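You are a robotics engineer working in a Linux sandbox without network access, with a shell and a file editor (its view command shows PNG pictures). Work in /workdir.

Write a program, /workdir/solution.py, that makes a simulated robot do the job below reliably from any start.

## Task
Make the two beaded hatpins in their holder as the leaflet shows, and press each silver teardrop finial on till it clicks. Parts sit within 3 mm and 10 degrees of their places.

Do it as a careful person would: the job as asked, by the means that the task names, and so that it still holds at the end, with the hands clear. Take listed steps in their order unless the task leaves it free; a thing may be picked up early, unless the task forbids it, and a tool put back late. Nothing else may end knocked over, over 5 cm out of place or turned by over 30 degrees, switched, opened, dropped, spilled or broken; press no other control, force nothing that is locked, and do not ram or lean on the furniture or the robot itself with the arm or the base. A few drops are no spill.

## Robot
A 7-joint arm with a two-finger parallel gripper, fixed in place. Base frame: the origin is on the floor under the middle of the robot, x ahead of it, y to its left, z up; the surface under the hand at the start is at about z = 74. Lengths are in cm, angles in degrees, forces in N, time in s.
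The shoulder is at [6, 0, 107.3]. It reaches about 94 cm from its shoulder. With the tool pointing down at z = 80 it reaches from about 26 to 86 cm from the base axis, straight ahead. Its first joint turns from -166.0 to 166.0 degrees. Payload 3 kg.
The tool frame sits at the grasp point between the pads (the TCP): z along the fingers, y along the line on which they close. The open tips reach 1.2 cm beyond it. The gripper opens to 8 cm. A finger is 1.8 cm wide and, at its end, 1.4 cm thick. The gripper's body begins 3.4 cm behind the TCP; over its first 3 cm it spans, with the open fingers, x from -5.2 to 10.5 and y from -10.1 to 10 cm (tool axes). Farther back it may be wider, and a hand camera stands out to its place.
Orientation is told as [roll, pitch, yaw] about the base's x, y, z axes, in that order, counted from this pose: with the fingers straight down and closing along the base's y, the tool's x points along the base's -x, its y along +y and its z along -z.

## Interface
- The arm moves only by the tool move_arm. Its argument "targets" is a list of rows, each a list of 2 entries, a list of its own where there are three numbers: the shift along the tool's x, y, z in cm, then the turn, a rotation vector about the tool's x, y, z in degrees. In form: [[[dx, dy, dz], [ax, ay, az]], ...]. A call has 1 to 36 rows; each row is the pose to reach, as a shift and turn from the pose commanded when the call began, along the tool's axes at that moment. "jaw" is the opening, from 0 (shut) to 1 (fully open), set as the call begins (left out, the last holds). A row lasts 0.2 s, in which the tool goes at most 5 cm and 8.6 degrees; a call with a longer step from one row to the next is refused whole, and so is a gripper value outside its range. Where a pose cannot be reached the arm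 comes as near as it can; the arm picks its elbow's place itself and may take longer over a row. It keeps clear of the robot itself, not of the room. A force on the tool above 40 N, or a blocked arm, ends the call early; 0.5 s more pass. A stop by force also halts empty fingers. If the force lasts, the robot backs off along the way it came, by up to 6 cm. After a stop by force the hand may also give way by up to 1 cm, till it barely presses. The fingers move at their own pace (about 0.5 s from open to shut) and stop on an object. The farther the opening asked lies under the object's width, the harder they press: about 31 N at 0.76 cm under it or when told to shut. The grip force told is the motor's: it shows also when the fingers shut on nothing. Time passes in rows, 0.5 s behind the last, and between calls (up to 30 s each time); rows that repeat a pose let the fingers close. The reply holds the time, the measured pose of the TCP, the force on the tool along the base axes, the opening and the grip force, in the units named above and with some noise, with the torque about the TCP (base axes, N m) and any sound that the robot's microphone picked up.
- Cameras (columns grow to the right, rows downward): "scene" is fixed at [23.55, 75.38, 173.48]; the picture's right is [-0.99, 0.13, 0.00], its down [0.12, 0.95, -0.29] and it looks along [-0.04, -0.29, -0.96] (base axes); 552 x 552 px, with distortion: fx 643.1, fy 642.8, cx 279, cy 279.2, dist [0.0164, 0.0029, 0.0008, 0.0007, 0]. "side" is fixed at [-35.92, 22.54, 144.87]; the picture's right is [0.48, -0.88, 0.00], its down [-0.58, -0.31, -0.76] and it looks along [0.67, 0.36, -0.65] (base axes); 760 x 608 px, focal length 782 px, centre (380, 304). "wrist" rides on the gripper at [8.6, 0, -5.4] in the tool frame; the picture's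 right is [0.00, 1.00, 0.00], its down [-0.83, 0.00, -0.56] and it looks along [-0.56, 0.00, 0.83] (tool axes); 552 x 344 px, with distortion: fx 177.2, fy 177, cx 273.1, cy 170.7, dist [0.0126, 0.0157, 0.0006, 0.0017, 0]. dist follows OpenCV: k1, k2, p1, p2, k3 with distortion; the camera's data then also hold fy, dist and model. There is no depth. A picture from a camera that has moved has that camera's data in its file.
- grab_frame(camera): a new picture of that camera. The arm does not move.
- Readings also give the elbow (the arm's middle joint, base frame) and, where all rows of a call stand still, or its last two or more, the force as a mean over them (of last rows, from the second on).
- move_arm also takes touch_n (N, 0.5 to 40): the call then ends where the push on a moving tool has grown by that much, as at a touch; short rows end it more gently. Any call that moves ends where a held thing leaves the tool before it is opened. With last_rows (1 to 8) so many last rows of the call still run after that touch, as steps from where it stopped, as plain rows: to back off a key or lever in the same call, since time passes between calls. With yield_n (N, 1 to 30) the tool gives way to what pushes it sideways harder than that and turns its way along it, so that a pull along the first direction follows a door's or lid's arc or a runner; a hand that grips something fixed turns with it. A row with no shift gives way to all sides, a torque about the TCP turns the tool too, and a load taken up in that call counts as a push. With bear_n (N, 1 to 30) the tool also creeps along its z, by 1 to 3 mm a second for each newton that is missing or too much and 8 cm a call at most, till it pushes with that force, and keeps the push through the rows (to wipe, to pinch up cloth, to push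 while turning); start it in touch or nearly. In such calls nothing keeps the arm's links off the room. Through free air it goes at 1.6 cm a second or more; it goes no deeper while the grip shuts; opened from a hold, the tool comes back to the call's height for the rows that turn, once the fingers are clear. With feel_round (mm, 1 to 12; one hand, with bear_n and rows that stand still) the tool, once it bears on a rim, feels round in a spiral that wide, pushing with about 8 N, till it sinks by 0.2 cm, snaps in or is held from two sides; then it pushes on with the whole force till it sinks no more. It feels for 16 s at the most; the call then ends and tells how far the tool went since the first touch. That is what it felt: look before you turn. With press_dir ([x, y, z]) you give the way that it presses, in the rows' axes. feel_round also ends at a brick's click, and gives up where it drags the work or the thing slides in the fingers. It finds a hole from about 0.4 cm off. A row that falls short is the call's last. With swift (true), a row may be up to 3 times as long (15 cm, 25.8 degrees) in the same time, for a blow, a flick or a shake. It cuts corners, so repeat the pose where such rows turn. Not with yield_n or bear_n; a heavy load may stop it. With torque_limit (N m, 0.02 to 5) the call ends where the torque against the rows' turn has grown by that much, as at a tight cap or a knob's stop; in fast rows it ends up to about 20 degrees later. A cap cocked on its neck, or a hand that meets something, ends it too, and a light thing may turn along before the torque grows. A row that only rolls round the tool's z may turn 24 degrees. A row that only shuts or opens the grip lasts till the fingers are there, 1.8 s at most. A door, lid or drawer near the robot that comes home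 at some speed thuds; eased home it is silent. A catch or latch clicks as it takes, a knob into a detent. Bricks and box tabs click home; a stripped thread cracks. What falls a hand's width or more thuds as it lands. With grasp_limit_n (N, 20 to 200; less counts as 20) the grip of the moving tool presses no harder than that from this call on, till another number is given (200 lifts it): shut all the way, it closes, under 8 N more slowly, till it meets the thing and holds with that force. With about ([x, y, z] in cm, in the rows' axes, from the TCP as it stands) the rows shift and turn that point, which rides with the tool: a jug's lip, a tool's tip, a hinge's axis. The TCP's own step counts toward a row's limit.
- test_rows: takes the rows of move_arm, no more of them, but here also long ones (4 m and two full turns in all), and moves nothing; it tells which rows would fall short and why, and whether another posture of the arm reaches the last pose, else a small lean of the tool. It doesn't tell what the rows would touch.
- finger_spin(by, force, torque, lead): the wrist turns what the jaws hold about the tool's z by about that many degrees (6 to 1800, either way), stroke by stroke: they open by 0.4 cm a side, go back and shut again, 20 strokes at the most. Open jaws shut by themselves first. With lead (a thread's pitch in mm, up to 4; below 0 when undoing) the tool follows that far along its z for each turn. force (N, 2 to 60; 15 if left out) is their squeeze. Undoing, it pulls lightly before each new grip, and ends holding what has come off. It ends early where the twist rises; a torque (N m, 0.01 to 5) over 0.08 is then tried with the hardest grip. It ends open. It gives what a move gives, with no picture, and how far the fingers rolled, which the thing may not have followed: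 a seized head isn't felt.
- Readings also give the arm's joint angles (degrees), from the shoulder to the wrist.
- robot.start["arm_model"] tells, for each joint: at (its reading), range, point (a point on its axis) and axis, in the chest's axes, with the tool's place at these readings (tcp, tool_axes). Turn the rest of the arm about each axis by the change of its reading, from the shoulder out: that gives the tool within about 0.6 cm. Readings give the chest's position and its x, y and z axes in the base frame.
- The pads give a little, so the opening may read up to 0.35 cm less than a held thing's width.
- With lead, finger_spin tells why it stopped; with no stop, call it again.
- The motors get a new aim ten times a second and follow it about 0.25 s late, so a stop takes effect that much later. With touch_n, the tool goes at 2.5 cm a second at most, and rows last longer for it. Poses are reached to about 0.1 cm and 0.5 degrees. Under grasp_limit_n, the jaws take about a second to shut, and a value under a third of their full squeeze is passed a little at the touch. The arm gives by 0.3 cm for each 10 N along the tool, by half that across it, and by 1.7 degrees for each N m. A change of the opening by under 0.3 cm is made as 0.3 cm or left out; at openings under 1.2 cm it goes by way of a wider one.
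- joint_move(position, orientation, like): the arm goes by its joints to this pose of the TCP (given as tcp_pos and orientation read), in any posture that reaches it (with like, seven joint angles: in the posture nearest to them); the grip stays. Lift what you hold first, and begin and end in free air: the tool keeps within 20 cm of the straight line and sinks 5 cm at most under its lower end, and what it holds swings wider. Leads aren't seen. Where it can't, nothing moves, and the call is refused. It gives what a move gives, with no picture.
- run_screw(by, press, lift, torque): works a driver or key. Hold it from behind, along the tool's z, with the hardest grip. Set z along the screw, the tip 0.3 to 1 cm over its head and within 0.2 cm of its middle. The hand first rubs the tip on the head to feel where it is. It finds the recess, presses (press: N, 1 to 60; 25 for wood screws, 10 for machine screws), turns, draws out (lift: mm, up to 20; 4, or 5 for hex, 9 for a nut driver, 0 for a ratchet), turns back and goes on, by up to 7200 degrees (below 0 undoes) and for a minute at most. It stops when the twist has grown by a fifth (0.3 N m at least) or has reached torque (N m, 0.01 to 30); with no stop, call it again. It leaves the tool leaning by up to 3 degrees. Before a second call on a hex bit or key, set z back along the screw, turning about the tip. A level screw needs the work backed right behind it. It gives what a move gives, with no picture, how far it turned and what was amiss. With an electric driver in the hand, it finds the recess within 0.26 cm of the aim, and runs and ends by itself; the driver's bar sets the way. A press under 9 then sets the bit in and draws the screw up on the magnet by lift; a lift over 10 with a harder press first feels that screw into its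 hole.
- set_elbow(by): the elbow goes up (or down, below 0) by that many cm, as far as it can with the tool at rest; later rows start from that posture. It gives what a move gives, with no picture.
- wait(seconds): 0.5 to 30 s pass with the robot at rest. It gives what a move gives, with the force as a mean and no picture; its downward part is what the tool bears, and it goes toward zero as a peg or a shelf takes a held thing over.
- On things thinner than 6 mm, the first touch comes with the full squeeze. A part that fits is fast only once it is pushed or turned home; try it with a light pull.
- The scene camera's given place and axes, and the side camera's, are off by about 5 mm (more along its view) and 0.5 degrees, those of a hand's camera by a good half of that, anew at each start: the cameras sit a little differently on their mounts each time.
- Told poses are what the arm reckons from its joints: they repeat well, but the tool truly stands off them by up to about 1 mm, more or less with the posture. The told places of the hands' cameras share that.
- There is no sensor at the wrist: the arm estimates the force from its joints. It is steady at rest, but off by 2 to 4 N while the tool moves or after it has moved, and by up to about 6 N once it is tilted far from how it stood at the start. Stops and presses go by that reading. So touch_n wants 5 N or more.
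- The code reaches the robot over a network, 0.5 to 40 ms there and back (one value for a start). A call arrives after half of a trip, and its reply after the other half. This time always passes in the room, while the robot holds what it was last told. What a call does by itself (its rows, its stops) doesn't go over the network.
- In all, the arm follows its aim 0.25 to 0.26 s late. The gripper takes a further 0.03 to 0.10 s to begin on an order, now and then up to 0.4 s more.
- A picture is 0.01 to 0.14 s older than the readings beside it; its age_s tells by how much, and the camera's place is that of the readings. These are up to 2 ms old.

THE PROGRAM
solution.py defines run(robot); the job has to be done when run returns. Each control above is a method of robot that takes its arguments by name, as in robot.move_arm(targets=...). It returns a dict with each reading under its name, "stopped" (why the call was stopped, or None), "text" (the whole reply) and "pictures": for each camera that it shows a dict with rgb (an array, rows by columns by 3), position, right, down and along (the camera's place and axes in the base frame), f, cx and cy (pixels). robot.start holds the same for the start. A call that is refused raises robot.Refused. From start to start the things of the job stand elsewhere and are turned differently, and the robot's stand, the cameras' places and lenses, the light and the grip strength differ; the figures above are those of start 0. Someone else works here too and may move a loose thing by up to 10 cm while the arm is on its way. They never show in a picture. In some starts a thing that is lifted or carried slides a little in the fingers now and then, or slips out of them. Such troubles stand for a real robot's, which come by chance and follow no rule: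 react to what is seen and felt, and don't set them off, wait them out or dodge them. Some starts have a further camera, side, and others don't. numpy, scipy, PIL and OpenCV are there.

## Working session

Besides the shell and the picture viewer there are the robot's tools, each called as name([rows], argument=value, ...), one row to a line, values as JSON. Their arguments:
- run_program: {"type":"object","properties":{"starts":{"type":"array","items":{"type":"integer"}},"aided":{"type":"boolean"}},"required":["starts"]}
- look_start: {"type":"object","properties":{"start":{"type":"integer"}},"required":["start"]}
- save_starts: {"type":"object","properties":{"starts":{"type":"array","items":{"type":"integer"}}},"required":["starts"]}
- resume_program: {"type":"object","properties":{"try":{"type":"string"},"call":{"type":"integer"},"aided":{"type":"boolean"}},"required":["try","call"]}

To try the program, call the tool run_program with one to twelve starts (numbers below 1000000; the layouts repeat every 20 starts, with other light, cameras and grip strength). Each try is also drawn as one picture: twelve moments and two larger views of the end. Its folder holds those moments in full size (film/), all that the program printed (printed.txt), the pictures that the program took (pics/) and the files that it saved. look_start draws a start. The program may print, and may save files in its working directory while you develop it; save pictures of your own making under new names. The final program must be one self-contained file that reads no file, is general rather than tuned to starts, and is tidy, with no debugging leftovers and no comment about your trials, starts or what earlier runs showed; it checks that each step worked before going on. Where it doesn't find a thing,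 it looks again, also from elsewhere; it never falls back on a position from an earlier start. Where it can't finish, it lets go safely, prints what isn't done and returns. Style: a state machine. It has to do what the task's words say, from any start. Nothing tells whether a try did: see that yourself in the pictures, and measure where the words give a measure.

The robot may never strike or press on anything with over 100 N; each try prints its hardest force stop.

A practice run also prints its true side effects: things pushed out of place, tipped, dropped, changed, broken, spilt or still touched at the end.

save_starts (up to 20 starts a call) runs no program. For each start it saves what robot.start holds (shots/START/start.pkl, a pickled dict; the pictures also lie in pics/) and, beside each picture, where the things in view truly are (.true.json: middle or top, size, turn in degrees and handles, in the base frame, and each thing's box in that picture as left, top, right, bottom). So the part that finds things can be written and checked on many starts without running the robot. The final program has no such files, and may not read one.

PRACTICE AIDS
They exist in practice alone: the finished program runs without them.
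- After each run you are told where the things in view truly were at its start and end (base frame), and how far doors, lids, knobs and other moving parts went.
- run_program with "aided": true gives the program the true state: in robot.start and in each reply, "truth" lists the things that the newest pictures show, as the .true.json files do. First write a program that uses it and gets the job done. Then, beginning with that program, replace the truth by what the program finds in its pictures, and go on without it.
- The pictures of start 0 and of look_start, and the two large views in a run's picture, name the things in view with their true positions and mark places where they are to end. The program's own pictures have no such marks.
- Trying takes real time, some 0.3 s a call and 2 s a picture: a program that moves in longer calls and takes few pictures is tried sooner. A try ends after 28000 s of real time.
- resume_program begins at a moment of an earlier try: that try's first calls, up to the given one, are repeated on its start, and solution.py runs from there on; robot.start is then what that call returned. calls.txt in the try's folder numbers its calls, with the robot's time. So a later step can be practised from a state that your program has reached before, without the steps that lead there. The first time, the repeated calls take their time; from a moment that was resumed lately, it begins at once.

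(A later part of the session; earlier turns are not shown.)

```bash
cd /workdir; ls; wc -l src/*.py; cat solution.py; cat devrun.py; cat build.sh
```

```text
__pycache__
an.py
build.sh
dev.py
devrun.py
fix0.npy
hatpin.py
holders.py
mont.py
pics
runs
shots
solution.py
src
start0
t1.py
t10.py
t11.py
t12.py
t13.py
t2.py
t3.py
t4.py
t5.py
t6.py
t7.py
t8.py
t9.py
truth.py
v
vlib.py
xlib.py
  166 src/a_head.py
   77 src/b_view.py
   39 src/c_holder.py
  156 src/d_space.py
  288 src/e_arm.py
  264 src/f_fit.py
  116 src/g_chart.py
  122 src/h_kit.py
  191 src/i_plan.py
  197 src/x_scout.py
  272 src/y_job.py
 1888 total
import sys
sys.path.insert(0,'/workdir')
import devrun
def run(robot): devrun.run(robot)
"""Runs hatpin.Job with a recorder and notes what each state knew."""
import sys,traceback,time,copy,importlib.util,os,shutil
import numpy as np, dev
import hatpin as H
STATES='find_holder calibrate survey clear choose_part pick_up aim put_in verify press put_down nudge recover final_check finish give_up'.split()
def run(robot,prepare=None):
    r=dev.Rec(robot); j=H.Job(r); ev=[]; t0=time.process_time(); shutil.copy('/workdir/hatpin.py','hatpin_used.py')
    def wrap(name):
        f=getattr(j,name)
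        def g():
            e=dict(state=name,n0=r.n,kind=j.kind.name if j.steps else None,stack=j.stack.name if j.steps else None,t=time.process_time()-t0); ev.append(e); r.tag=len(ev)-1
            try: return f()
            except H.Trouble as x: e['trouble']=str(x); raise
            finally:
                d=lambda o:None if o is None else {k:(d(v) if hasattr(v,'__dataclass_fields__') else copy.copy(v)) for k,v in vars(o).items() if k!='ratings'}
                e.update(n1=r.n,part=d(j.part),grasp=d(j.grasp),held=d(j.held),entry=d(j.entry),direct=j.direct,measured=d(getattr(j,'measured',None)),pins=[d(s.pin) for s in j.stacks],socks=[s.socket.copy() for s in j.stacks],
                    parts=[(p.kind.name,round(p.rating,2),p.fit.centre.copy()) for p in j.scout.parts],cloth=j.scout.cloth)
        setattr(j,name,g)
    for n in STATES:
        if hasattr(j,n): wrap(n)
    if prepare: prepare(j,r)
    try: j.run()
    except Exception: traceback.print_exc(file=sys.stdout)
    r.extra=dict(mount=j.arm.mount,sockets=j.scout.sockets,ev=ev); r.save()
    print('cpu',round(time.process_time()-t0),'pics',len(r.pics))
#!/bin/bash
cd /workdir; cat src/[a-z]_*.py > hatpin.py
```

```bash
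cd /workdir; cat src/a_head.py src/b_view.py src/d_space.py
```

```text
"""Make two beaded hatpins in their holder and press their finials home.

The wrist camera is calibrated on the holder's sockets and surveys the table.  Each part is then measured by
fitting its outline to several pictures, gripped in a pose that a height map shows to be free, measured again in
the hand and put in its place.  A state machine (class Job) runs the steps and checks each of them.

Lengths are in cm, angles in degrees, forces in N; places are in the robot's base frame.
"""
import copy
from contextlib import suppress
from dataclasses import dataclass, replace
from functools import cached_property, lru_cache
from itertools import islice, product

import cv2
import numpy as np
from scipy import ndimage
from scipy.optimize import least_squares
from scipy.spatial.transform import Rotation

UP = np.array([0.0, 0.0, 1.0])
NOMINAL_TABLE = 74.0

# The kit.
HOLDER_BASE = (7.8, 4.1, 1.6)           # half length, half width, height
HOLDER_BLOCK = (6.0, 2.2, 5.6)
SOCKET_OFFSET = 3.6
SOCKET_RADIUS = 0.75
BOARD_HEIGHT = 0.8
BEAD_BOARD = (7.5, 8.5)                 # half sizes
PIN_BOARD = (6.5, 7.5)
PIN_BLOCK = (5.0, 1.5, 3.6)
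PIN_BLOCK_OFFSET = 3.45
PIN_SPACING = 5.6
PEG_HEIGHT, PEG_RADIUS = 1.3, 0.2
PEG_ROWS = (-5.0, 0.0, 5.0), (-6.0, -0.5, 5.0)
LEAFLET_HALF_WIDTH, LEAFLET_LENGTH, LEAFLET_LEAN = 21.3, 30.0, 29.0
WALL_BEHIND_LEAFLET = 17.0
CLUTTER_HEIGHT = 3.0
TALLEST_PART = 12.8
PIN_RADIUS = 0.12
PIN_FOOT, PIN_TIP = -4.28, 7.02         # from the middle of the collar
COLLAR_TOP = 0.37
COLLAR_SEATED = 0.48                    # middle of the collar over the socket
COLLAR_STORED = 5.48                    # middle of the collar over the table, in the pin board
FINIAL_LOOSE = 0.55                     # how far a finial goes onto the tip before it is pressed

# The hand, in the tool's axes.
FINGER_TIP, FINGER_HALF_WIDTH, FINGER_THICKNESS = 1.2, 0.9, 1.4
PALM = -3.4
WIDE_OPEN = 8.0
VIEWING_OPENING = 7.0                   # leaves the camera a clear view between the fingers

# The arm.
JOINT_MARGIN = 6.0
FULL_STRETCH = 70.6                     # from shoulder to wrist
LINK_RADIUS = 7.5
TRAVEL_GAP = 1.8
FREE_AIR_TOUCH = 9.0
LIGHT_TOUCH = 6.0
HARDEST_PRESS = 33.0


class Trouble(Exception):
    """A step did not work; the state machine decides how to go on."""


# ---------------------------------------------------------------------------------------------- geometry

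def unit(v):
    v = np.asarray(v, float)
    return v / np.maximum(np.linalg.norm(v, axis=-1, keepdims=True), 1e-12)


def heading(angle):
    return np.array([np.cos(np.radians(angle)), np.sin(np.radians(angle)), 0.0])


def bearing(v):
    return float(np.degrees(np.arctan2(v[1], v[0])))


def wrapped(angle, period=360):
    return (angle + period / 2) % period - period / 2


def angle_between(a, b):
    return np.degrees(np.arccos(np.clip(unit(a) @ unit(b), -1, 1)))


def turn(axis, angle):
    """The rotation about a coordinate axis (0, 1 or 2)."""
    c, s = np.cos(np.radians(angle)), np.sin(np.radians(angle))
    i, j = (axis + 1) % 3, (axis + 2) % 3
    matrix = np.eye(3)
    matrix[i, i], matrix[i, j], matrix[j, i], matrix[j, j] = c, -s, s, c
    return matrix


FINGERS_DOWN = np.diag([-1.0, 1.0, -1.0])


def attitude(yaw, tilt=0.0, roll=0.0):
    """The tool's axes.  The camera looks along `yaw`; a positive tilt raises it, leaning the hand away from it."""
    return turn(2, yaw) @ FINGERS_DOWN @ turn(1, tilt) @ turn(0, roll)


def tilt_of(up):
    """The tilt at which a direction in the tool's axes points upward."""
    return np.degrees(np.arctan2(up[..., 0], -up[..., 2]))


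def cross_axes(axis):
    """Two unit vectors at right angles to an axis and to each other."""
    first = unit(np.cross(axis, np.where(np.abs(axis[..., 2:]) < 0.9, UP, [0.0, 1.0, 0.0])))
    return first, np.cross(axis, first)


def lattice(*ranges):
    return np.stack(np.meshgrid(*ranges, indexing="ij"), -1).reshape(-1, len(ranges))


def span(half, step):
    count = int(round(half / step))
    return np.arange(-count, count + 1) * step


@dataclass
class Frame:
    """A place on the table with a direction."""
    origin: np.ndarray
    yaw: float

    def at(self, along, across, up=0.0):
        return self.origin + np.stack(np.broadcast_arrays(along, across, up), -1) @ turn(2, self.yaw).T

    def local(self, points):
        return (points - self.origin) @ turn(2, self.yaw)

    def covers(self, points, half, margin=0.0):
        return np.all(np.abs(self.local(points)[..., :2]) < np.add(half[:2], margin), -1)


@dataclass
class Pose:
    """A place and the axes of the tool, with the joint angles for it once they are planned."""
    position: np.ndarray
    axes: np.ndarray
    joints: np.ndarray = None

    def world(self, points):
        return self.position + points @ self.axes.T

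    def local(self, points):
        return (points - self.position) @ self.axes

    def shifted(self, shift):
        return Pose(self.position + shift, self.axes, self.joints)

    def raised(self, height):
        return self.shifted(UP * height)


def stacked(poses):
    return np.array([pose.position for pose in poses]), np.array([pose.axes for pose in poses])


# ---------------------------------------------------------------------------------------------- pictures

EDGE_CONTRAST = 0.1


class View:
    """One picture with its camera.  `mount` corrects the told place (3 values) and axes (a rotation vector)."""

    def __init__(self, picture, mount=np.zeros(6)):
        self.picture = picture
        told = np.array([picture["right"], picture["down"], picture["along"]], float).T
        self.told_axes = Rotation.from_matrix(told).as_matrix()
        self.eye, self.axes = None, None
        self.correct(mount)
        self.focal = np.array([picture["f"], picture.get("fy", picture["f"])])
        self.middle = np.array([picture["cx"], picture["cy"]])
        self.dist = np.asarray(picture.get("dist", np.zeros(5)), float)
        self.hidden = np.zeros(picture["rgb"].shape[:2], np.float32)
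        self.tool = self.space = None
        self.tensors = {}

    def correct(self, mount):
        self.eye = np.asarray(self.picture["position"], float) + self.told_axes @ mount[:3]
        self.axes = self.told_axes @ Rotation.from_rotvec(mount[3:]).as_matrix()

    def from_tool(self):
        """The same picture, placed in the tool's axes."""
        view = copy.copy(self)
        view.eye, view.axes, view.space = self.tool.local(self.eye), self.tool.axes.T @ self.axes, None
        return view

    def project(self, points):
        """Pixels of points; those behind the camera or far off its axis land outside the picture."""
        local = (points - self.eye) @ self.axes
        depth = np.maximum(local[..., 2], 1e-3)
        x, y = np.clip(local[..., 0] / depth, -3, 3), np.clip(local[..., 1] / depth, -3, 3)
        k1, k2, p1, p2, k3 = self.dist
        r2 = x * x + y * y
        gain = 1 + r2 * (k1 + r2 * (k2 + r2 * k3))
        bent = np.stack([x * gain + 2 * p1 * x * y + p2 * (r2 + 2 * x * x),
                         y * gain + 2 * p2 * x * y + p1 * (r2 + 2 * y * y)], -1)
        return bent * self.focal + self.middle

    @staticmethod
    def read(image, pixels, outside=0.0):
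        """Interpolated values of an image at an array of pixels."""
        flat = pixels.reshape(-1, 2).astype(np.float32)
        count = len(flat)
        rows = np.resize(flat, (count // 1024 + 1, 1024, 2))
        values = cv2.remap(image, rows, None, cv2.INTER_LINEAR, borderValue=(outside,) * 4)
        return values.reshape((-1,) + image.shape[2:])[:count].reshape(pixels.shape[:-1] + image.shape[2:])

    @cached_property
    def log(self):
        return np.log(self.picture["rgb"].astype(np.float32) + 12)

    def colour(self, points):
        return self.read(self.log, self.project(points))

    def sees(self, points):
        """Which points are in the picture and hidden neither by the hand nor by a fixture."""
        seen = self.read(self.hidden, self.project(points), outside=1.0) < 0.01
        return seen & ~self.space.blocks(self.eye, points) if self.space else seen

    def edges(self, pixels, courses, blur):
        """How clear an edge runs through each pixel on the given course, from 0 to 1."""
        if blur not in self.tensors:
            tone = np.log(self.picture["rgb"].astype(np.float32) + 25)
            fine = cv2.GaussianBlur(cv2.resize(tone, None, fx=2, fy=2, interpolation=cv2.INTER_CUBIC), (0, 0), 2 * blur)
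            gx, gy = (cv2.Scharr(fine, -1, *order, scale=(0.5 + blur) / 16) for order in ((1, 0), (0, 1)))
            self.tensors[blur] = np.stack([(gx * gx).mean(-1), (gx * gy).mean(-1), (gy * gy).mean(-1)], -1)
        xx, xy, yy = np.moveaxis(self.read(self.tensors[blur], 2 * pixels + 0.5), -1, 0)
        dx, dy = np.moveaxis(courses.astype(np.float32), -1, 0)
        along = np.maximum(xx * dx * dx + 2 * xy * dx * dy + yy * dy * dy, 0)
        across = np.maximum(np.sqrt(np.maximum(xx + yy - along, 0)) - np.sqrt(along), 0)
        return across / (across + EDGE_CONTRAST)


# ---------------------------------------------------------------------------------------------- free space

def corner_gap(aside, above):
    return np.where((aside > 0) & (above > 0), np.hypot(aside, above), np.maximum(aside, above))


@dataclass
class Column:
    """An upright box with rounded corners; `top` is a height in the base frame."""
    frame: Frame
    half: tuple
    top: float
    radius: float = 0.0

    @classmethod
    def round(cls, place, radius, top):
        return cls(Frame(place, 0.0), (0.0, 0.0), top, radius)

    def aside(self, points):
        beyond = np.abs(self.frame.local(points)[..., :2]) - self.half[:2]
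        return np.linalg.norm(np.maximum(beyond, 0), axis=-1) + np.minimum(beyond.max(-1), 0) - self.radius

    def gap(self, points):
        return corner_gap(self.aside(points), points[..., 2] - self.top)

    def blocks(self, eye, points):
        """Which points it hides from an eye."""
        start, ends = self.frame.local(eye), self.frame.local(points)
        high = np.append(np.add(self.half[:2], self.radius), self.top - self.frame.origin[2])
        low = np.append(-high[:2], -1e3)
        first, second = ((side - start) / (ends - start + 1e-9) for side in (low, high))
        enter, leave = np.minimum(first, second).max(-1), np.maximum(first, second).min(-1)
        return (enter < leave) & (leave > 0) & ((1 - enter) * np.linalg.norm(ends - start, axis=-1) > 0.4)


@dataclass
class Leaflet:
    """The leaflet, leaning back from its bottom edge, and the wall behind it."""
    frame: Frame
    half_width: float
    top: float = np.inf

    def gap(self, points):
        along, across, up = np.moveaxis(self.frame.local(points), -1, 0)
        sine, cosine = np.sin(np.radians(LEAFLET_LEAN)), np.cos(np.radians(LEAFLET_LEAN))
        face = np.maximum(up * sine - across * cosine, up - LEAFLET_LENGTH * cosine)
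        return np.minimum(corner_gap(np.abs(along) - self.half_width, face), WALL_BEHIND_LEAFLET - across)


@dataclass
class Pegs:
    """The pegs of the bead board."""
    frame: Frame
    top: float

    def gap(self, points):
        local = self.frame.local(points)
        aside = np.hypot(*(np.abs(local[..., k:k + 1] - row).min(-1) for k, row in enumerate(PEG_ROWS)))
        return corner_gap(aside - PEG_RADIUS, points[..., 2] - self.top)


class Clutter:
    """Cells of a chart that hold something other than the kit."""

    def __init__(self, chart, mask, top):
        self.chart, self.top = chart, top
        self.distance = (ndimage.distance_transform_edt(~mask) * chart.cell).astype(np.float32)

    def aside(self, points):
        return View.read(self.distance, self.chart.pixels(points)) - self.chart.cell / 2

    def gap(self, points):
        return corner_gap(self.aside(points), points[..., 2] - self.top)


class Workspace:
    """What stands on the table: fixtures under their names, loose parts under themselves.

    Nothing overhangs, so the way straight up from a free pose is free as well.
    """

    def __init__(self):
        self.table = NOMINAL_TABLE
        self.floor = NOMINAL_TABLE + TALLEST_PART
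        self.things = {}

    def gap(self, points, ignore=(), far=3.0):
        """How far each point is from the nearest thing, up to `far`."""
        flat = points.reshape(-1, 3)
        gap = np.full(len(flat), float(far)) if "floor" in ignore else np.minimum(flat[:, 2] - self.floor, far)
        lowest, middle = flat[:, 2].min(), flat.mean(0)
        reach = np.hypot(*(flat - middle)[:, :2].T).max() + far
        for name, thing in self.things.items():
            if name in ignore or lowest >= thing.top + far or (isinstance(thing, Column) and thing.aside(middle) > reach):
                continue
            low = flat[:, 2] < thing.top + far
            gap[low] = np.minimum(gap[low], thing.gap(flat[low]))
        return gap.reshape(points.shape[:-1])

    def fixtures(self):
        return [thing for name, thing in self.things.items() if isinstance(name, str) and isinstance(thing, Column)]

    def loose(self):
        return [name for name in self.things if not isinstance(name, str)]

    def blocks(self, eye, points):
        """Which points the holder, the pin block or a hatpin hides from an eye; a hatpin does not hide itself."""
        hidden = np.zeros(points.shape[:-1], bool)
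        for thing in self.fixtures():
            if thing.top > self.table + 1:
                hidden |= thing.blocks(eye, points) & (not thing.radius or thing.aside(points) > 0.4)
        return hidden

    def in_sight(self, eyes, target):
        """From which eyes the way to a place is open."""
        blocked = [thing.blocks(eyes, target) for thing in self.fixtures() if thing.aside(target) > 0]
        return ~np.any(blocked + [np.zeros(len(eyes), bool)], 0)

    def support(self, points):
        """The height of what a part would lie on."""
        height = np.full(points.shape[:-1], self.table)
        for thing in self.fixtures():
            if thing.top < self.table + 2:
                height = np.where(thing.aside(points) < 0, np.maximum(height, thing.top), height)
        return height


def box_points(x, y, z, step):
    """Points on the faces of a box that spans the three given ranges."""
    points = lattice(*(np.linspace(low, high, int(np.ceil(abs(high - low) / step)) + 1) for low, high in (x, y, z)))
    return points[np.any((points == points.min(0)) | (points == points.max(0)), 1)]


def finger_boxes(opening):
    """The two fingertips, then the two thicker roots."""
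    inner = opening / 2
    tips = [((-FINGER_HALF_WIDTH, FINGER_HALF_WIDTH), (side * inner, side * (inner + FINGER_THICKNESS)),
             (-0.8, FINGER_TIP)) for side in (-1, 1)]
    return tips + [((-1.1, 1.1), (side * inner, side * (inner + 2.8)), (PALM, -0.8)) for side in (-1, 1)]


@lru_cache(maxsize=None)
def finger_points(opening):
    return np.vstack([box_points(*box, step=0.5 if box[2][1] > 0 else 0.9) for box in finger_boxes(opening)])


HAND_BODY = np.vstack([
    box_points((-2.2, 2.2), (-10.2, 10.2), (-9.0, PALM), 1.15),
    box_points((-2.6, 2.6), (-10.2, 10.2), (-15.5, -9.0), 2.2),
    box_points((-5.2, -2.2), (-2.0, 2.0), (-9.0, -5.0), 1.0),
    box_points((7.4, 10.6), (-1.4, 1.4), (-8.2, -4.5), 1.1),
    box_points((3.0, 6.6), (-1.0, 1.0), (-10.2, -6.6), 1.2),
    [radius * heading(angle) + depth * UP for angle in range(0, 360, 15)
     for radius, depth in ((3.3, -9.5), (4.5, -9.5), (4.5, -11), (4.5, -12.5), (4.5, -14), (4.8, -16))]])
```

```bash
cd /workdir; cat src/e_arm.py
```

```text
# ---------------------------------------------------------------------------------------------- the arm

class Kinematics:
    """The chain of joints, from the model that the robot gives at the start."""

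    def __init__(self, start):
        model, chest = start["arm_model"], np.array(start["chest axes"], float)
        self.rest = np.array(model["at"], float)
        self.low, self.high = np.array(model["range"], float).T + [[JOINT_MARGIN], [-JOINT_MARGIN]]
        self.points = np.array(model["point"]) @ chest + start["chest position"]
        self.hinges = unit(np.array(model["axis"]) @ chest)
        self.skews = np.cross(np.eye(3), self.hinges[:, None])
        self.tool = Pose(np.array(model["tcp"]) @ chest + start["chest position"],
                         Rotation.from_matrix((np.array(model["tool_axes"]) @ chest).T).as_matrix())
        self.shoulder = self.points[0]
        wrist = self.tool.local(self.points[5])
        self.wrist_depth, self.wrist_offset = -wrist[2], np.hypot(*wrist[:2])

    def forward(self, joints):
        """The tool's pose, and a point and the direction of each joint's axis."""
        angles = np.radians(joints - self.rest)[:, None, None]
        turns = np.eye(3) + np.sin(angles) * self.skews + (1 - np.cos(angles)) * self.skews @ self.skews
        rotation, shift = np.eye(3), np.zeros(3)
        points, hinges = np.empty((2, 7, 3))
        for i, point in enumerate(self.points):
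            points[i], hinges[i] = rotation @ point + shift, rotation @ self.hinges[i]
            rotation = rotation @ turns[i]
            shift = points[i] - rotation @ point
        return Pose(rotation @ self.tool.position + shift, rotation @ self.tool.axes, joints), points, hinges

    def links(self, joints):
        """Centres of balls that cover the forearm and the wrist."""
        pose, points, _ = self.forward(joints)
        return np.vstack([np.linspace(points[3], points[5], 6), pose.world(-self.wrist_depth * UP)])

    def stretch(self, positions, axes):
        """The least distance from shoulder to wrist with which poses can be reached."""
        shoulder = np.einsum("...i,...ij->...j", self.shoulder - positions, axes)
        return np.hypot(np.hypot(shoulder[..., 0], shoulder[..., 1]) - self.wrist_offset,
                        shoulder[..., 2] + self.wrist_depth)

    def solve(self, pose, joints):
        """Joint angles for a pose, found from a first guess and kept off the limits; None if there are none."""
        for step in range(45):
            now, points, hinges = self.forward(joints)
            error = np.append((pose.position - now.position) / 30,
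                              Rotation.from_matrix(pose.axes @ now.axes.T).as_rotvec())
            if step > 14 and np.abs(error).max() < 1e-3:
                return joints
            jacobian = np.hstack([np.cross(hinges, now.position - points) / 30, hinges]).T
            inverse = jacobian.T @ np.linalg.inv(jacobian @ jacobian.T + 2e-3 * np.eye(6))
            used = self.range_used(joints)
            wish = -0.3 * used ** 7 - 0.3 * used * (np.arange(7) == 2)
            change = inverse @ error + (wish - inverse @ jacobian @ wish) * (step < 25)
            joints = np.clip(joints + np.degrees(change) / max(1, np.abs(change).max() / 0.4), self.low, self.high)
        return None

    def range_used(self, joints):
        return (2 * joints - self.low - self.high) / (self.high - self.low)

    def postures(self, pose):
        """Elbow-up postures for a pose whose wrist is well bent."""
        swing = bearing(pose.world(-self.wrist_depth * UP) - self.shoulder)
        for twist in (0, 100, -100):
            guess = np.array([swing, 20, 0, 115, twist, 50, 0.0])
            near = self.forward(guess)[0].axes.T @ pose.axes
            roll = np.degrees(np.arctan2(near[1, 0] - near[0, 1], near[0, 0] + near[1, 1]))
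            middle = (self.low[6] + self.high[6]) / 2
            guess[6] = np.clip(middle + wrapped(roll - middle), self.low[6], self.high[6])
            joints = self.solve(pose, guess)
            if joints is not None and abs(joints[2]) < 60 and joints[5] > 12:
                yield joints


class Arm:
    """Planned and guarded motions of the robot, and its wrist camera."""

    def __init__(self, robot, space):
        self.robot, self.space = robot, space
        self.reading = robot.start
        self.kinematics = Kinematics(robot.start)
        told = View(robot.start["pictures"]["wrist"])
        self.lever = (told.eye - self.pose.position) @ told.axes
        self.camera = self.pose.local(told.eye)
        self.mount = np.zeros(6)
        self.load = np.zeros((0, 3))        # points of the held part, in the tool's axes
        self.grip = None                    # the opening at which it is held
        self.clicks = 0

    @property
    def pose(self):
        axes = Rotation.from_euler("xyz", self.reading["orientation"], degrees=True).as_matrix() @ FINGERS_DOWN
        return Pose(np.array(self.reading["tcp_pos"], float), axes, np.array(self.reading["joint angles"], float))

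    @property
    def opening(self):
        return self.reading["opening"]

    @property
    def force(self):
        return np.array(self.reading.get("mean force", self.reading["ft_force"]), float)

    def look(self):
        """A wrist picture, placed by the tool's readings and with the hand masked out."""
        picture = self.listen(self.robot.grab_frame(camera="wrist"))["pictures"]["wrist"]
        place = self.pose.position + View(picture).axes @ self.lever
        view = View(dict(picture, position=place), self.mount)
        view.tool, view.space = self.pose, self.space
        for box in finger_boxes(self.opening) + [((-2.2, 2.2), (-10.2, 10.2), (-5.0, PALM))]:
            pixels = view.project(view.tool.world(box_points(*box, step=1.5)))
            cv2.fillConvexPoly(view.hidden, cv2.convexHull(np.round(pixels).astype(np.int32)), 1.0)
        return view

    # Single calls.

    def listen(self, reply):
        self.clicks += any(sound in str(reply.get("heard")) for sound in ("snap", "click"))
        return reply

    def call(self, control, **arguments):
        """Returns whether the call was stopped.  Raises if a held part has left the fingers."""
        try:
            self.reading = self.listen(control(**arguments))
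        except self.robot.Refused as refusal:
            raise Trouble(f"the robot refused a move ({refusal})") from refusal
        if self.grip is not None and self.opening < min(0.6 * self.grip, self.grip - 0.1):
            self.let_go_of_load()
            raise Trouble("the part slipped out of the fingers")
        return bool(self.reading["stopped"])

    def let_go_of_load(self):
        self.load, self.grip = np.zeros((0, 3)), None

    def move(self, goal, step=2.5, **options):
        """One straight move, with `step` cm to a row."""
        shift = self.pose.local(goal.position)
        twist = Rotation.from_matrix(self.pose.axes.T @ goal.axes).as_rotvec(degrees=True)
        count = int(np.clip(np.ceil(max(np.linalg.norm(shift) / step, np.linalg.norm(twist) / 6)), 1, 34))
        rows = [[(shift * k / count).tolist(), (twist * k / count).tolist()] for k in range(1, count + 1)]
        return self.call(self.robot.move_arm, targets=rows + rows[-1:] * 2, **options)

    def set_jaw(self, opening):
        self.let_go_of_load()
        self.call(self.robot.move_arm, targets=[[[0, 0, 0], [0, 0, 0]]] * 3, jaw=min(opening / WIDE_OPEN, 1.0))

    def shut(self):
        self.call(self.robot.move_arm, targets=[[[0, 0, 0], [0, 0, 0]]] * 5, jaw=0.0)

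    # Motions.

    def settle(self, goal, tolerance=0.07):
        """Move through free air, again while the tool falls short."""
        for _ in range(4):
            pose = self.pose
            if np.linalg.norm(goal.position - pose.position) + 4 * np.linalg.norm(goal.axes - pose.axes) \
                    < tolerance + 0.03:
                return
            self.move(goal)
        if np.linalg.norm(goal.position - self.pose.position) > tolerance + 0.5:
            raise Trouble("the arm does not reach its pose")

    def lower(self, goal):
        """Go down through air that should be free, ready to stop at a touch."""
        for _ in range(2):
            if not self.move(goal, step=1.5, touch_n=FREE_AIR_TOUCH):
                return
            self.settle(self.pose.raised(1.0), 0.3)
        raise Trouble("the hand met something on its way down")

    def feel(self, goal, slack, step=0.12):
        """Go down slowly until a touch; returns whether the tool came within `slack` of the goal's height."""
        for _ in range(2):
            self.move(goal, step=step, touch_n=LIGHT_TOUCH)
            if self.pose.position[2] < goal.position[2] + slack:
                return True
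        return False

    def hand_points(self, opening):
        return np.vstack([HAND_BODY, finger_points(opening), self.load])

    def links_free(self, joints):
        return self.space.gap(self.kinematics.links(joints), far=LINK_RADIUS + 1).min() > LINK_RADIUS

    def way_free(self, first, last):
        """Whether the arm can go straight by its joints from one posture to another."""
        points = self.hand_points(self.opening)
        count = 2 + int(np.abs(last - first) @ [0.6, 0.6, 0.4, 0.4, 0.2, 0.2, 0.12])
        way = np.linspace(first, last, count)
        for joints in way[np.argsort(-np.abs(np.arange(count) - count / 2), kind="stable")]:
            pose = self.kinematics.forward(joints)[0]
            if self.space.gap(pose.world(points)).min() < TRAVEL_GAP or not self.links_free(joints):
                return False
        return True

    def swing(self, joints, goal):
        """Go straight by the joints from a posture to a planned pose, in legs along which the tool strays little."""
        start, middle = (self.kinematics.forward(angles)[0] for angles in (joints, (joints + goal.joints) / 2))
        stray = middle.position - (start.position + goal.position) / 2
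        if np.linalg.norm(stray) > 6 or stray[2] < -1.5 or np.abs(goal.joints - joints)[:6].max() > 70:
            self.swing(joints, middle)
            self.swing(middle.joints, goal)
            return
        orientation = Rotation.from_matrix(goal.axes @ FINGERS_DOWN).as_euler("xyz", degrees=True)
        if self.call(self.robot.joint_move, position=goal.position.tolist(), orientation=orientation.tolist(),
                     like=goal.joints.tolist()):
            raise Trouble("the arm was stopped on its way")

    def travel(self, goal, opening=None):
        """Straight up, across at the lowest free height, and straight down to a planned pose."""
        if opening is not None:
            self.set_jaw(opening)
        start = self.pose
        for height in np.arange(min(start.position[2], goal.position[2]), self.space.table + 45, 1.5):
            first, last = (pose.raised(max(0.0, height - pose.position[2])) for pose in (start, goal))
            if min(self.space.gap(pose.world(self.hand_points(self.opening))).min()
                   for pose in (first, last)) < TRAVEL_GAP:
                continue
            first.joints, last.joints = (self.kinematics.solve(pose, pose.joints) for pose in (first, last))
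            if first.joints is not None and last.joints is not None and self.way_free(first.joints, last.joints):
                break
        else:
            raise Trouble("no free way for the arm")
        if first.position[2] > start.position[2] + 0.1:
            self.settle(first, 0.4)
        self.swing(first.joints, last)
        if last.position[2] > goal.position[2] + 0.1:
            self.lower(goal)

    def withdraw(self):
        """Go straight up until the hand is clear, and open it wide."""
        pose, points = self.pose, self.hand_points(VIEWING_OPENING)
        height = next((rise for rise in np.arange(0, 30, 0.5)
                       if self.space.gap(pose.raised(rise).world(points)).min() > TRAVEL_GAP), 30)
        if height:
            self.settle(pose.raised(height), 0.4)
        if abs(self.opening - VIEWING_OPENING) > 0.5:
            self.set_jaw(VIEWING_OPENING)

    # Planning.

    def risk(self, points, least_gap, ignore=()):
        """A cost for coming near to things; infinite if nearer than `least_gap`."""
        gap = self.space.gap(points, ignore).min()
        return np.inf if gap < least_gap else 1.5 * max(0.0, least_gap + 1.0 - gap)

    def choose(self, positions, axes, costs, risk):
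        """The index and the planned pose of the cheapest candidate within reach; `risk(i, pose)` adds to its cost."""
        stretch = self.kinematics.stretch(positions, axes)
        costs = np.where(stretch < FULL_STRETCH, costs + 0.4 * np.maximum(stretch - (FULL_STRETCH - 4), 0), np.inf)
        best, lowest, postures = None, np.inf, {}
        for i in np.argsort(costs):
            if costs[i] >= lowest:
                break
            pose = Pose(positions[i], axes[i])
            key = (np.round(pose.position / 2).tobytes(), pose.axes.tobytes())
            cost = np.inf if postures.get(key, True) is None else costs[i] + risk(i, pose)
            if cost >= lowest:
                continue
            if key not in postures:
                postures[key] = next(filter(self.links_free, self.kinematics.postures(pose)), None)
            pose.joints = postures[key]
            if pose.joints is not None:
                cost += 1.5 * np.abs(self.kinematics.range_used(pose.joints)).max() ** 8
                if cost < lowest:
                    best, lowest = (i, pose), cost
        return best

    def look_at(self, target, yaw, slant, distance, tilt=0.0, leeway=20):
        """Take a picture of a place from about the given direction and distance, or from as near as is free."""
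        if self.opening < VIEWING_OPENING - 0.5:
            self.withdraw()
        options = lattice(span(leeway, 10), [0, -15, 15], [0, 15, 30, -12, -24], [0, 2, 4, 7, 10, 14])
        axes = np.array([attitude(yaw + a, tilt + t) for a, _, t, _ in options])
        slants = np.radians(slant + options[:, 1:2])
        backwards = -np.array([heading(yaw + a) for a in options[:, 0]])
        eyes = target + (distance + options[:, 3:]) * (np.sin(slants) * backwards + np.cos(slants) * UP)
        costs = np.abs(options) @ [0.03, 0.05, 0.03, 0.35] + 0.05 * np.maximum(-tilt - options[:, 2], 0)
        costs[~self.space.in_sight(eyes, target - 0.3 * UP)] = np.inf
        costs[slant + options[:, 1] + tilt + options[:, 2] > 55] = np.inf
        points = self.hand_points(self.opening)
        chosen = self.choose(eyes - axes @ self.camera, axes, costs,
                             lambda i, pose: self.risk(pose.world(points), TRAVEL_GAP))
        if chosen is None:
            return None
        self.travel(chosen[1])
        return self.look()
```

```bash
cd /workdir; cat src/y_job.py
```

```text
# ---------------------------------------------------------------------------------------------- the job

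TROUBLES_PER_STEP = 9
HOVER = 3.0                             # over a part before the fingers go down
HAND_REACH = 16.0                       # parts farther from the sockets are not hemmed in by the hatpins


class Job:
    """The state machine.  Each state is a method that returns the next one, or raises Trouble.

        find_holder -> calibrate -> survey -> clear -> choose_part -> pick_up -> aim -> put_in -> verify (-> press)
        -> next_step -> choose_part ... -> final_check -> finish

    A part that cannot go straight to its place is moved first (pick_up -> put_down).  After a trouble, recover
    frees the hand and the table is surveyed again; after too many, give_up lets go and tells what is left.
    """

    def __init__(self, robot):
        self.robot = robot
        self.space = Workspace()
        self.arm = Arm(robot, self.space)
        self.scout = Scout(self.arm)
        self.planner = None
        self.stacks, self.steps = [], []
        self.part = self.grasp = self.held = self.entry = None
        self.direct = False                 # the grasp lets the part go straight to its place
        self.offered = False                # the part has been at its place, so it may have stayed there
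        self.cleared = []                   # places of parts that need no clearing away
        self.troubles = self.surveys = self.put_downs = self.offers = self.clicks = 0

    def run(self):
        state = self.find_holder
        while state:
            try:
                state = state()
            except Trouble as trouble:
                print(f"Trouble: {trouble}.")
                self.troubles += 1
                state = self.recover if self.troubles < TROUBLES_PER_STEP else self.give_up

    @property
    def stack(self):
        return self.steps[0][0]

    @property
    def kind(self):
        return self.steps[0][1]

    # Getting to know the table.

    def find_holder(self):
        self.scout.find_holder(self.robot.start["pictures"])
        return self.calibrate

    def calibrate(self):
        self.scout.calibrate()
        self.planner = Planner(self.arm, self.scout.holder)
        self.stacks = [Stack(side, socket) for side, socket in zip(("left", "right"), self.scout.sockets)]
        self.steps = [step for kinds in LEAFLET for step in zip(self.stacks, kinds)]
        return self.survey

    def survey(self):
        self.surveys += 1
        self.scout.survey(self.surveys - 1, sum(not stack.kinds for stack in self.stacks))
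        return self.clear

    def clear(self):
        """While a pin is still to be set, move away any part that the hatpins would hem in."""
        for guess in self.scout.parts if self.kind is HATPIN else []:
            place = guess.fit.centre
            if guess.kind in (HATPIN, SPARE) or guess.rating < LEAST_PART \
                    or min(np.linalg.norm(place - stack.socket) for stack in self.stacks) > HAND_REACH \
                    or any(np.linalg.norm(place - other) < 1.0 for other in self.cleared):
                continue
            if guess.ratings.get(FINIAL, -1) < guess.rating - 0.1 and not self.planner.hemmed_in_later(guess, self.stacks):
                self.cleared.append(place)
                continue
            self.part, self.direct = self.scout.inspect(guess, guess.kind), False
            if self.part and self.part.kind is not SPARE and self.planner.hemmed_in_later(self.part, self.stacks):
                self.grasp = self.planner.grasp(self.part)
                if self.grasp:
                    return self.pick_up
            self.cleared.append(place)
            return self.survey if self.part is None and guess.rating > 2 * LEAST_PART else self.clear
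        return self.choose_part

    # One part.

    def choose_part(self):
        """Look closely at the next part and plan how to grip it."""
        kind = self.kind
        self.part = self.scout.inspect(self.scout.likeliest(kind), kind)
        if self.part is None or self.part.kind is not kind:
            raise Trouble(f"the {kind.name} is not where it seemed to be")
        self.grasp = self.planner.grasp(self.part, self.stack)
        self.direct = self.grasp is not None
        self.grasp = self.grasp or self.planner.grasp(self.part)
        if self.grasp is None:
            raise Trouble(f"the fingers cannot get at the {kind.name}")
        return self.pick_up

    def pick_up(self):
        arm, grasp, part = self.arm, self.grasp, self.part
        arm.travel(grasp.pose.raised(HOVER), grasp.opening)
        if not part.slot:
            grasp.pose = grasp.pose.shifted(part.shift_in(arm.look()))
        arm.settle(grasp.pose.raised(HOVER))
        arm.lower(grasp.pose.raised(1.2))
        if not arm.feel(grasp.pose, slack=0.15, step=0.2):
            raise Trouble(f"the fingers met something beside the {part.kind.name}")
        arm.shut()
        least, most = (grasp.width - 0.3, grasp.width + 0.3) if self.direct else (0.0, grasp.opening - 0.3)
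        if not max(least, 0.1) < arm.opening < most:
            arm.set_jaw(grasp.opening)
            raise Trouble(f"the fingers did not close on the {part.kind.name}")
        self.scout.forget(part)
        self.hold(Fit(arm.pose.local(grasp.pose.world(grasp.held.centre)) * [1, 0, 1], grasp.held.axis))
        self.offers = 0
        return self.aim if self.direct else self.put_down

    def hold(self, held):
        self.held, self.arm.grip = held, self.arm.opening
        self.arm.load = held.centre + self.part.kind.shape.surface(held.axis[None], 8)[0]

    def aim(self):
        """Carry the part over its place and measure both."""
        arm, stack, kind = self.arm, self.stack, self.kind
        entry = self.planner.entry(stack, kind, self.held)
        if entry is None:
            raise Trouble(f"the {kind.name} cannot be brought to the {stack.name} as it is held")
        first, last = stations(entry, kind)
        arm.travel(first)
        views = [arm.look()]
        arm.settle(last, 0.3)
        views.append(arm.look())
        if kind is HATPIN:
            stack.socket = fit_socket(views, stack.socket, 0.16).centre
        else:
            stack.measure(views)
        self.measured = fit_held(kind.shape, views, self.held, self.grasp.pose.axes[2])
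        if np.linalg.norm(self.measured.centre - self.held.centre) > 0.2:
            self.hold(self.measured)
            if entry_depth(stack, kind, self.held) is None:
                raise Trouble(f"the {kind.name} has slid in the fingers")
        self.entry = entry_pose(stack, kind, self.held, entry.axes)
        return self.put_in

    def put_in(self):
        """Lead the part into the socket or onto the pin, and let go only if it went in."""
        arm, kind, entry = self.arm, self.kind, self.entry
        depth = entry_depth(self.stack, kind, self.held)
        above = entry.raised(arm.pose.position[2] - entry.position[2])
        arm.settle(above, 0.2)
        arm.settle(entry.raised(0.9), 0.04)
        self.offered, self.clicks = True, arm.clicks
        beyond = 0.0 if kind.shape.two_sided else 0.25
        if not arm.feel(entry.raised(-depth - beyond), slack=depth / 2 + beyond):
            arm.settle(above, 0.3)
            self.offered = False
            self.offers += 1
            if self.offers < 3:
                return self.aim
            raise Trouble(f"the {kind.name} does not go into its place")
        arm.set_jaw(max(kind.width + 0.9, 1.4))
        return self.verify

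    def verify(self):
        """See whether the part is in its place."""
        stack, kind = self.stack, self.kind
        self.space.things[stack.name] = stack.column(kind)
        self.arm.withdraw()
        self.offered = False
        if not stack.shows(self.scout.stack_views(stack, stack.seat(kind)), kind, len(stack.kinds), self.scout.cloth):
            raise Trouble(f"the {kind.name} is not in its place on the {stack.name}")
        stack.kinds.append(kind)
        if self.part.slot:
            self.scout.slots.remove(self.part.slot)
        return self.press if kind is FINIAL else self.next_step

    def press(self):
        """Press the finial down with the shut fingertips until it clicks."""
        arm, stack = self.arm, self.stack
        if arm.clicks > self.clicks:
            return self.next_step
        pose = self.planner.pressing_pose(stack)
        if pose is None:
            raise Trouble(f"the finial of the {stack.name} is out of reach")
        arm.travel(pose.raised(2.0), 0.0)
        arm.settle(pose)
        unloaded = arm.force[2]
        arm.feel(pose.raised(-1.6), slack=1.2)
        for _ in range(20):
            sunk = pose.position[2] - arm.pose.position[2]
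            if arm.clicks > self.clicks or arm.force[2] - unloaded > HARDEST_PRESS or sunk > 1.7:
                break
            arm.move(pose.raised(-sunk - 0.16), step=0.06)
        arm.settle(pose, 0.3)
        arm.withdraw()
        if arm.clicks == self.clicks:
            stack.kinds.pop()
            self.offered = True
            raise Trouble(f"the finial of the {stack.name} did not click")
        return self.next_step

    def next_step(self):
        self.steps.pop(0)
        self.troubles = self.put_downs = 0
        self.scout.doubts.clear()
        self.cleared.clear()
        return self.clear if self.steps else self.final_check

    def put_down(self):
        """Put the held part on a free piece of the table, to take it anew."""
        arm, kind = self.arm, self.part.kind
        pose = self.planner.resting_pose(kind, self.held, tilt_of(self.grasp.pose.axes[2]))
        if pose is None:
            raise Trouble(f"there is no room to put the {kind.name} down")
        arm.travel(pose.raised(HOVER))
        arm.feel(pose.raised(-0.1), slack=1.5, step=0.15)
        self.scout.note(Part({kind: 1.0}, Fit(arm.pose.world(self.held.centre), arm.pose.axes @ self.held.axis)))
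        self.cleared.append(arm.pose.world(self.held.centre))
        arm.set_jaw(arm.opening + 1.0)
        arm.withdraw()
        self.put_downs += kind is self.kind
        if self.put_downs > 3:
            raise Trouble(f"the {kind.name} had to be put down again")
        return self.clear

    # Troubles and the end.

    def recover(self):
        if self.arm.grip is not None:
            return self.put_down
        if self.offered:
            return self.verify
        self.arm.withdraw()
        if not self.stacks:
            return self.find_holder
        return self.survey if self.steps else self.final_check

    def final_check(self):
        """Look at each hatpin as a whole."""
        for stack in self.stacks:
            views = self.scout.stack_views(stack, PIN_TIP - 2)
            for count, kind in list(enumerate(stack.kinds))[1:]:
                if not stack.shows(views, kind, count, self.scout.cloth):
                    print(f"Not confirmed: the {kind.name} of the {stack.name}.")
        return self.finish

    def finish(self):
        self.arm.withdraw()
        print("Both hatpins are made, and both finials have clicked.")

    def give_up(self):
        """Let go of what is held where it rests on something, leave the hand clear and tell what is left."""
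        arm = self.arm
        with suppress(Trouble):
            if arm.grip is not None:
                self.put_down()
        with suppress(Trouble):
            if arm.grip is not None:
                arm.feel(arm.pose.raised(self.space.table - arm.pose.position[2]), slack=np.inf)
                arm.set_jaw(arm.opening + 1.0)
            arm.withdraw()
        left = [f"{kind.name} of the {stack.name}" for stack, kind in self.steps]
        print("Not done:", ", ".join(left) or ("the last look at the hatpins" if self.stacks else "all of the job"))


def run(robot):
    Job(robot).run()
```

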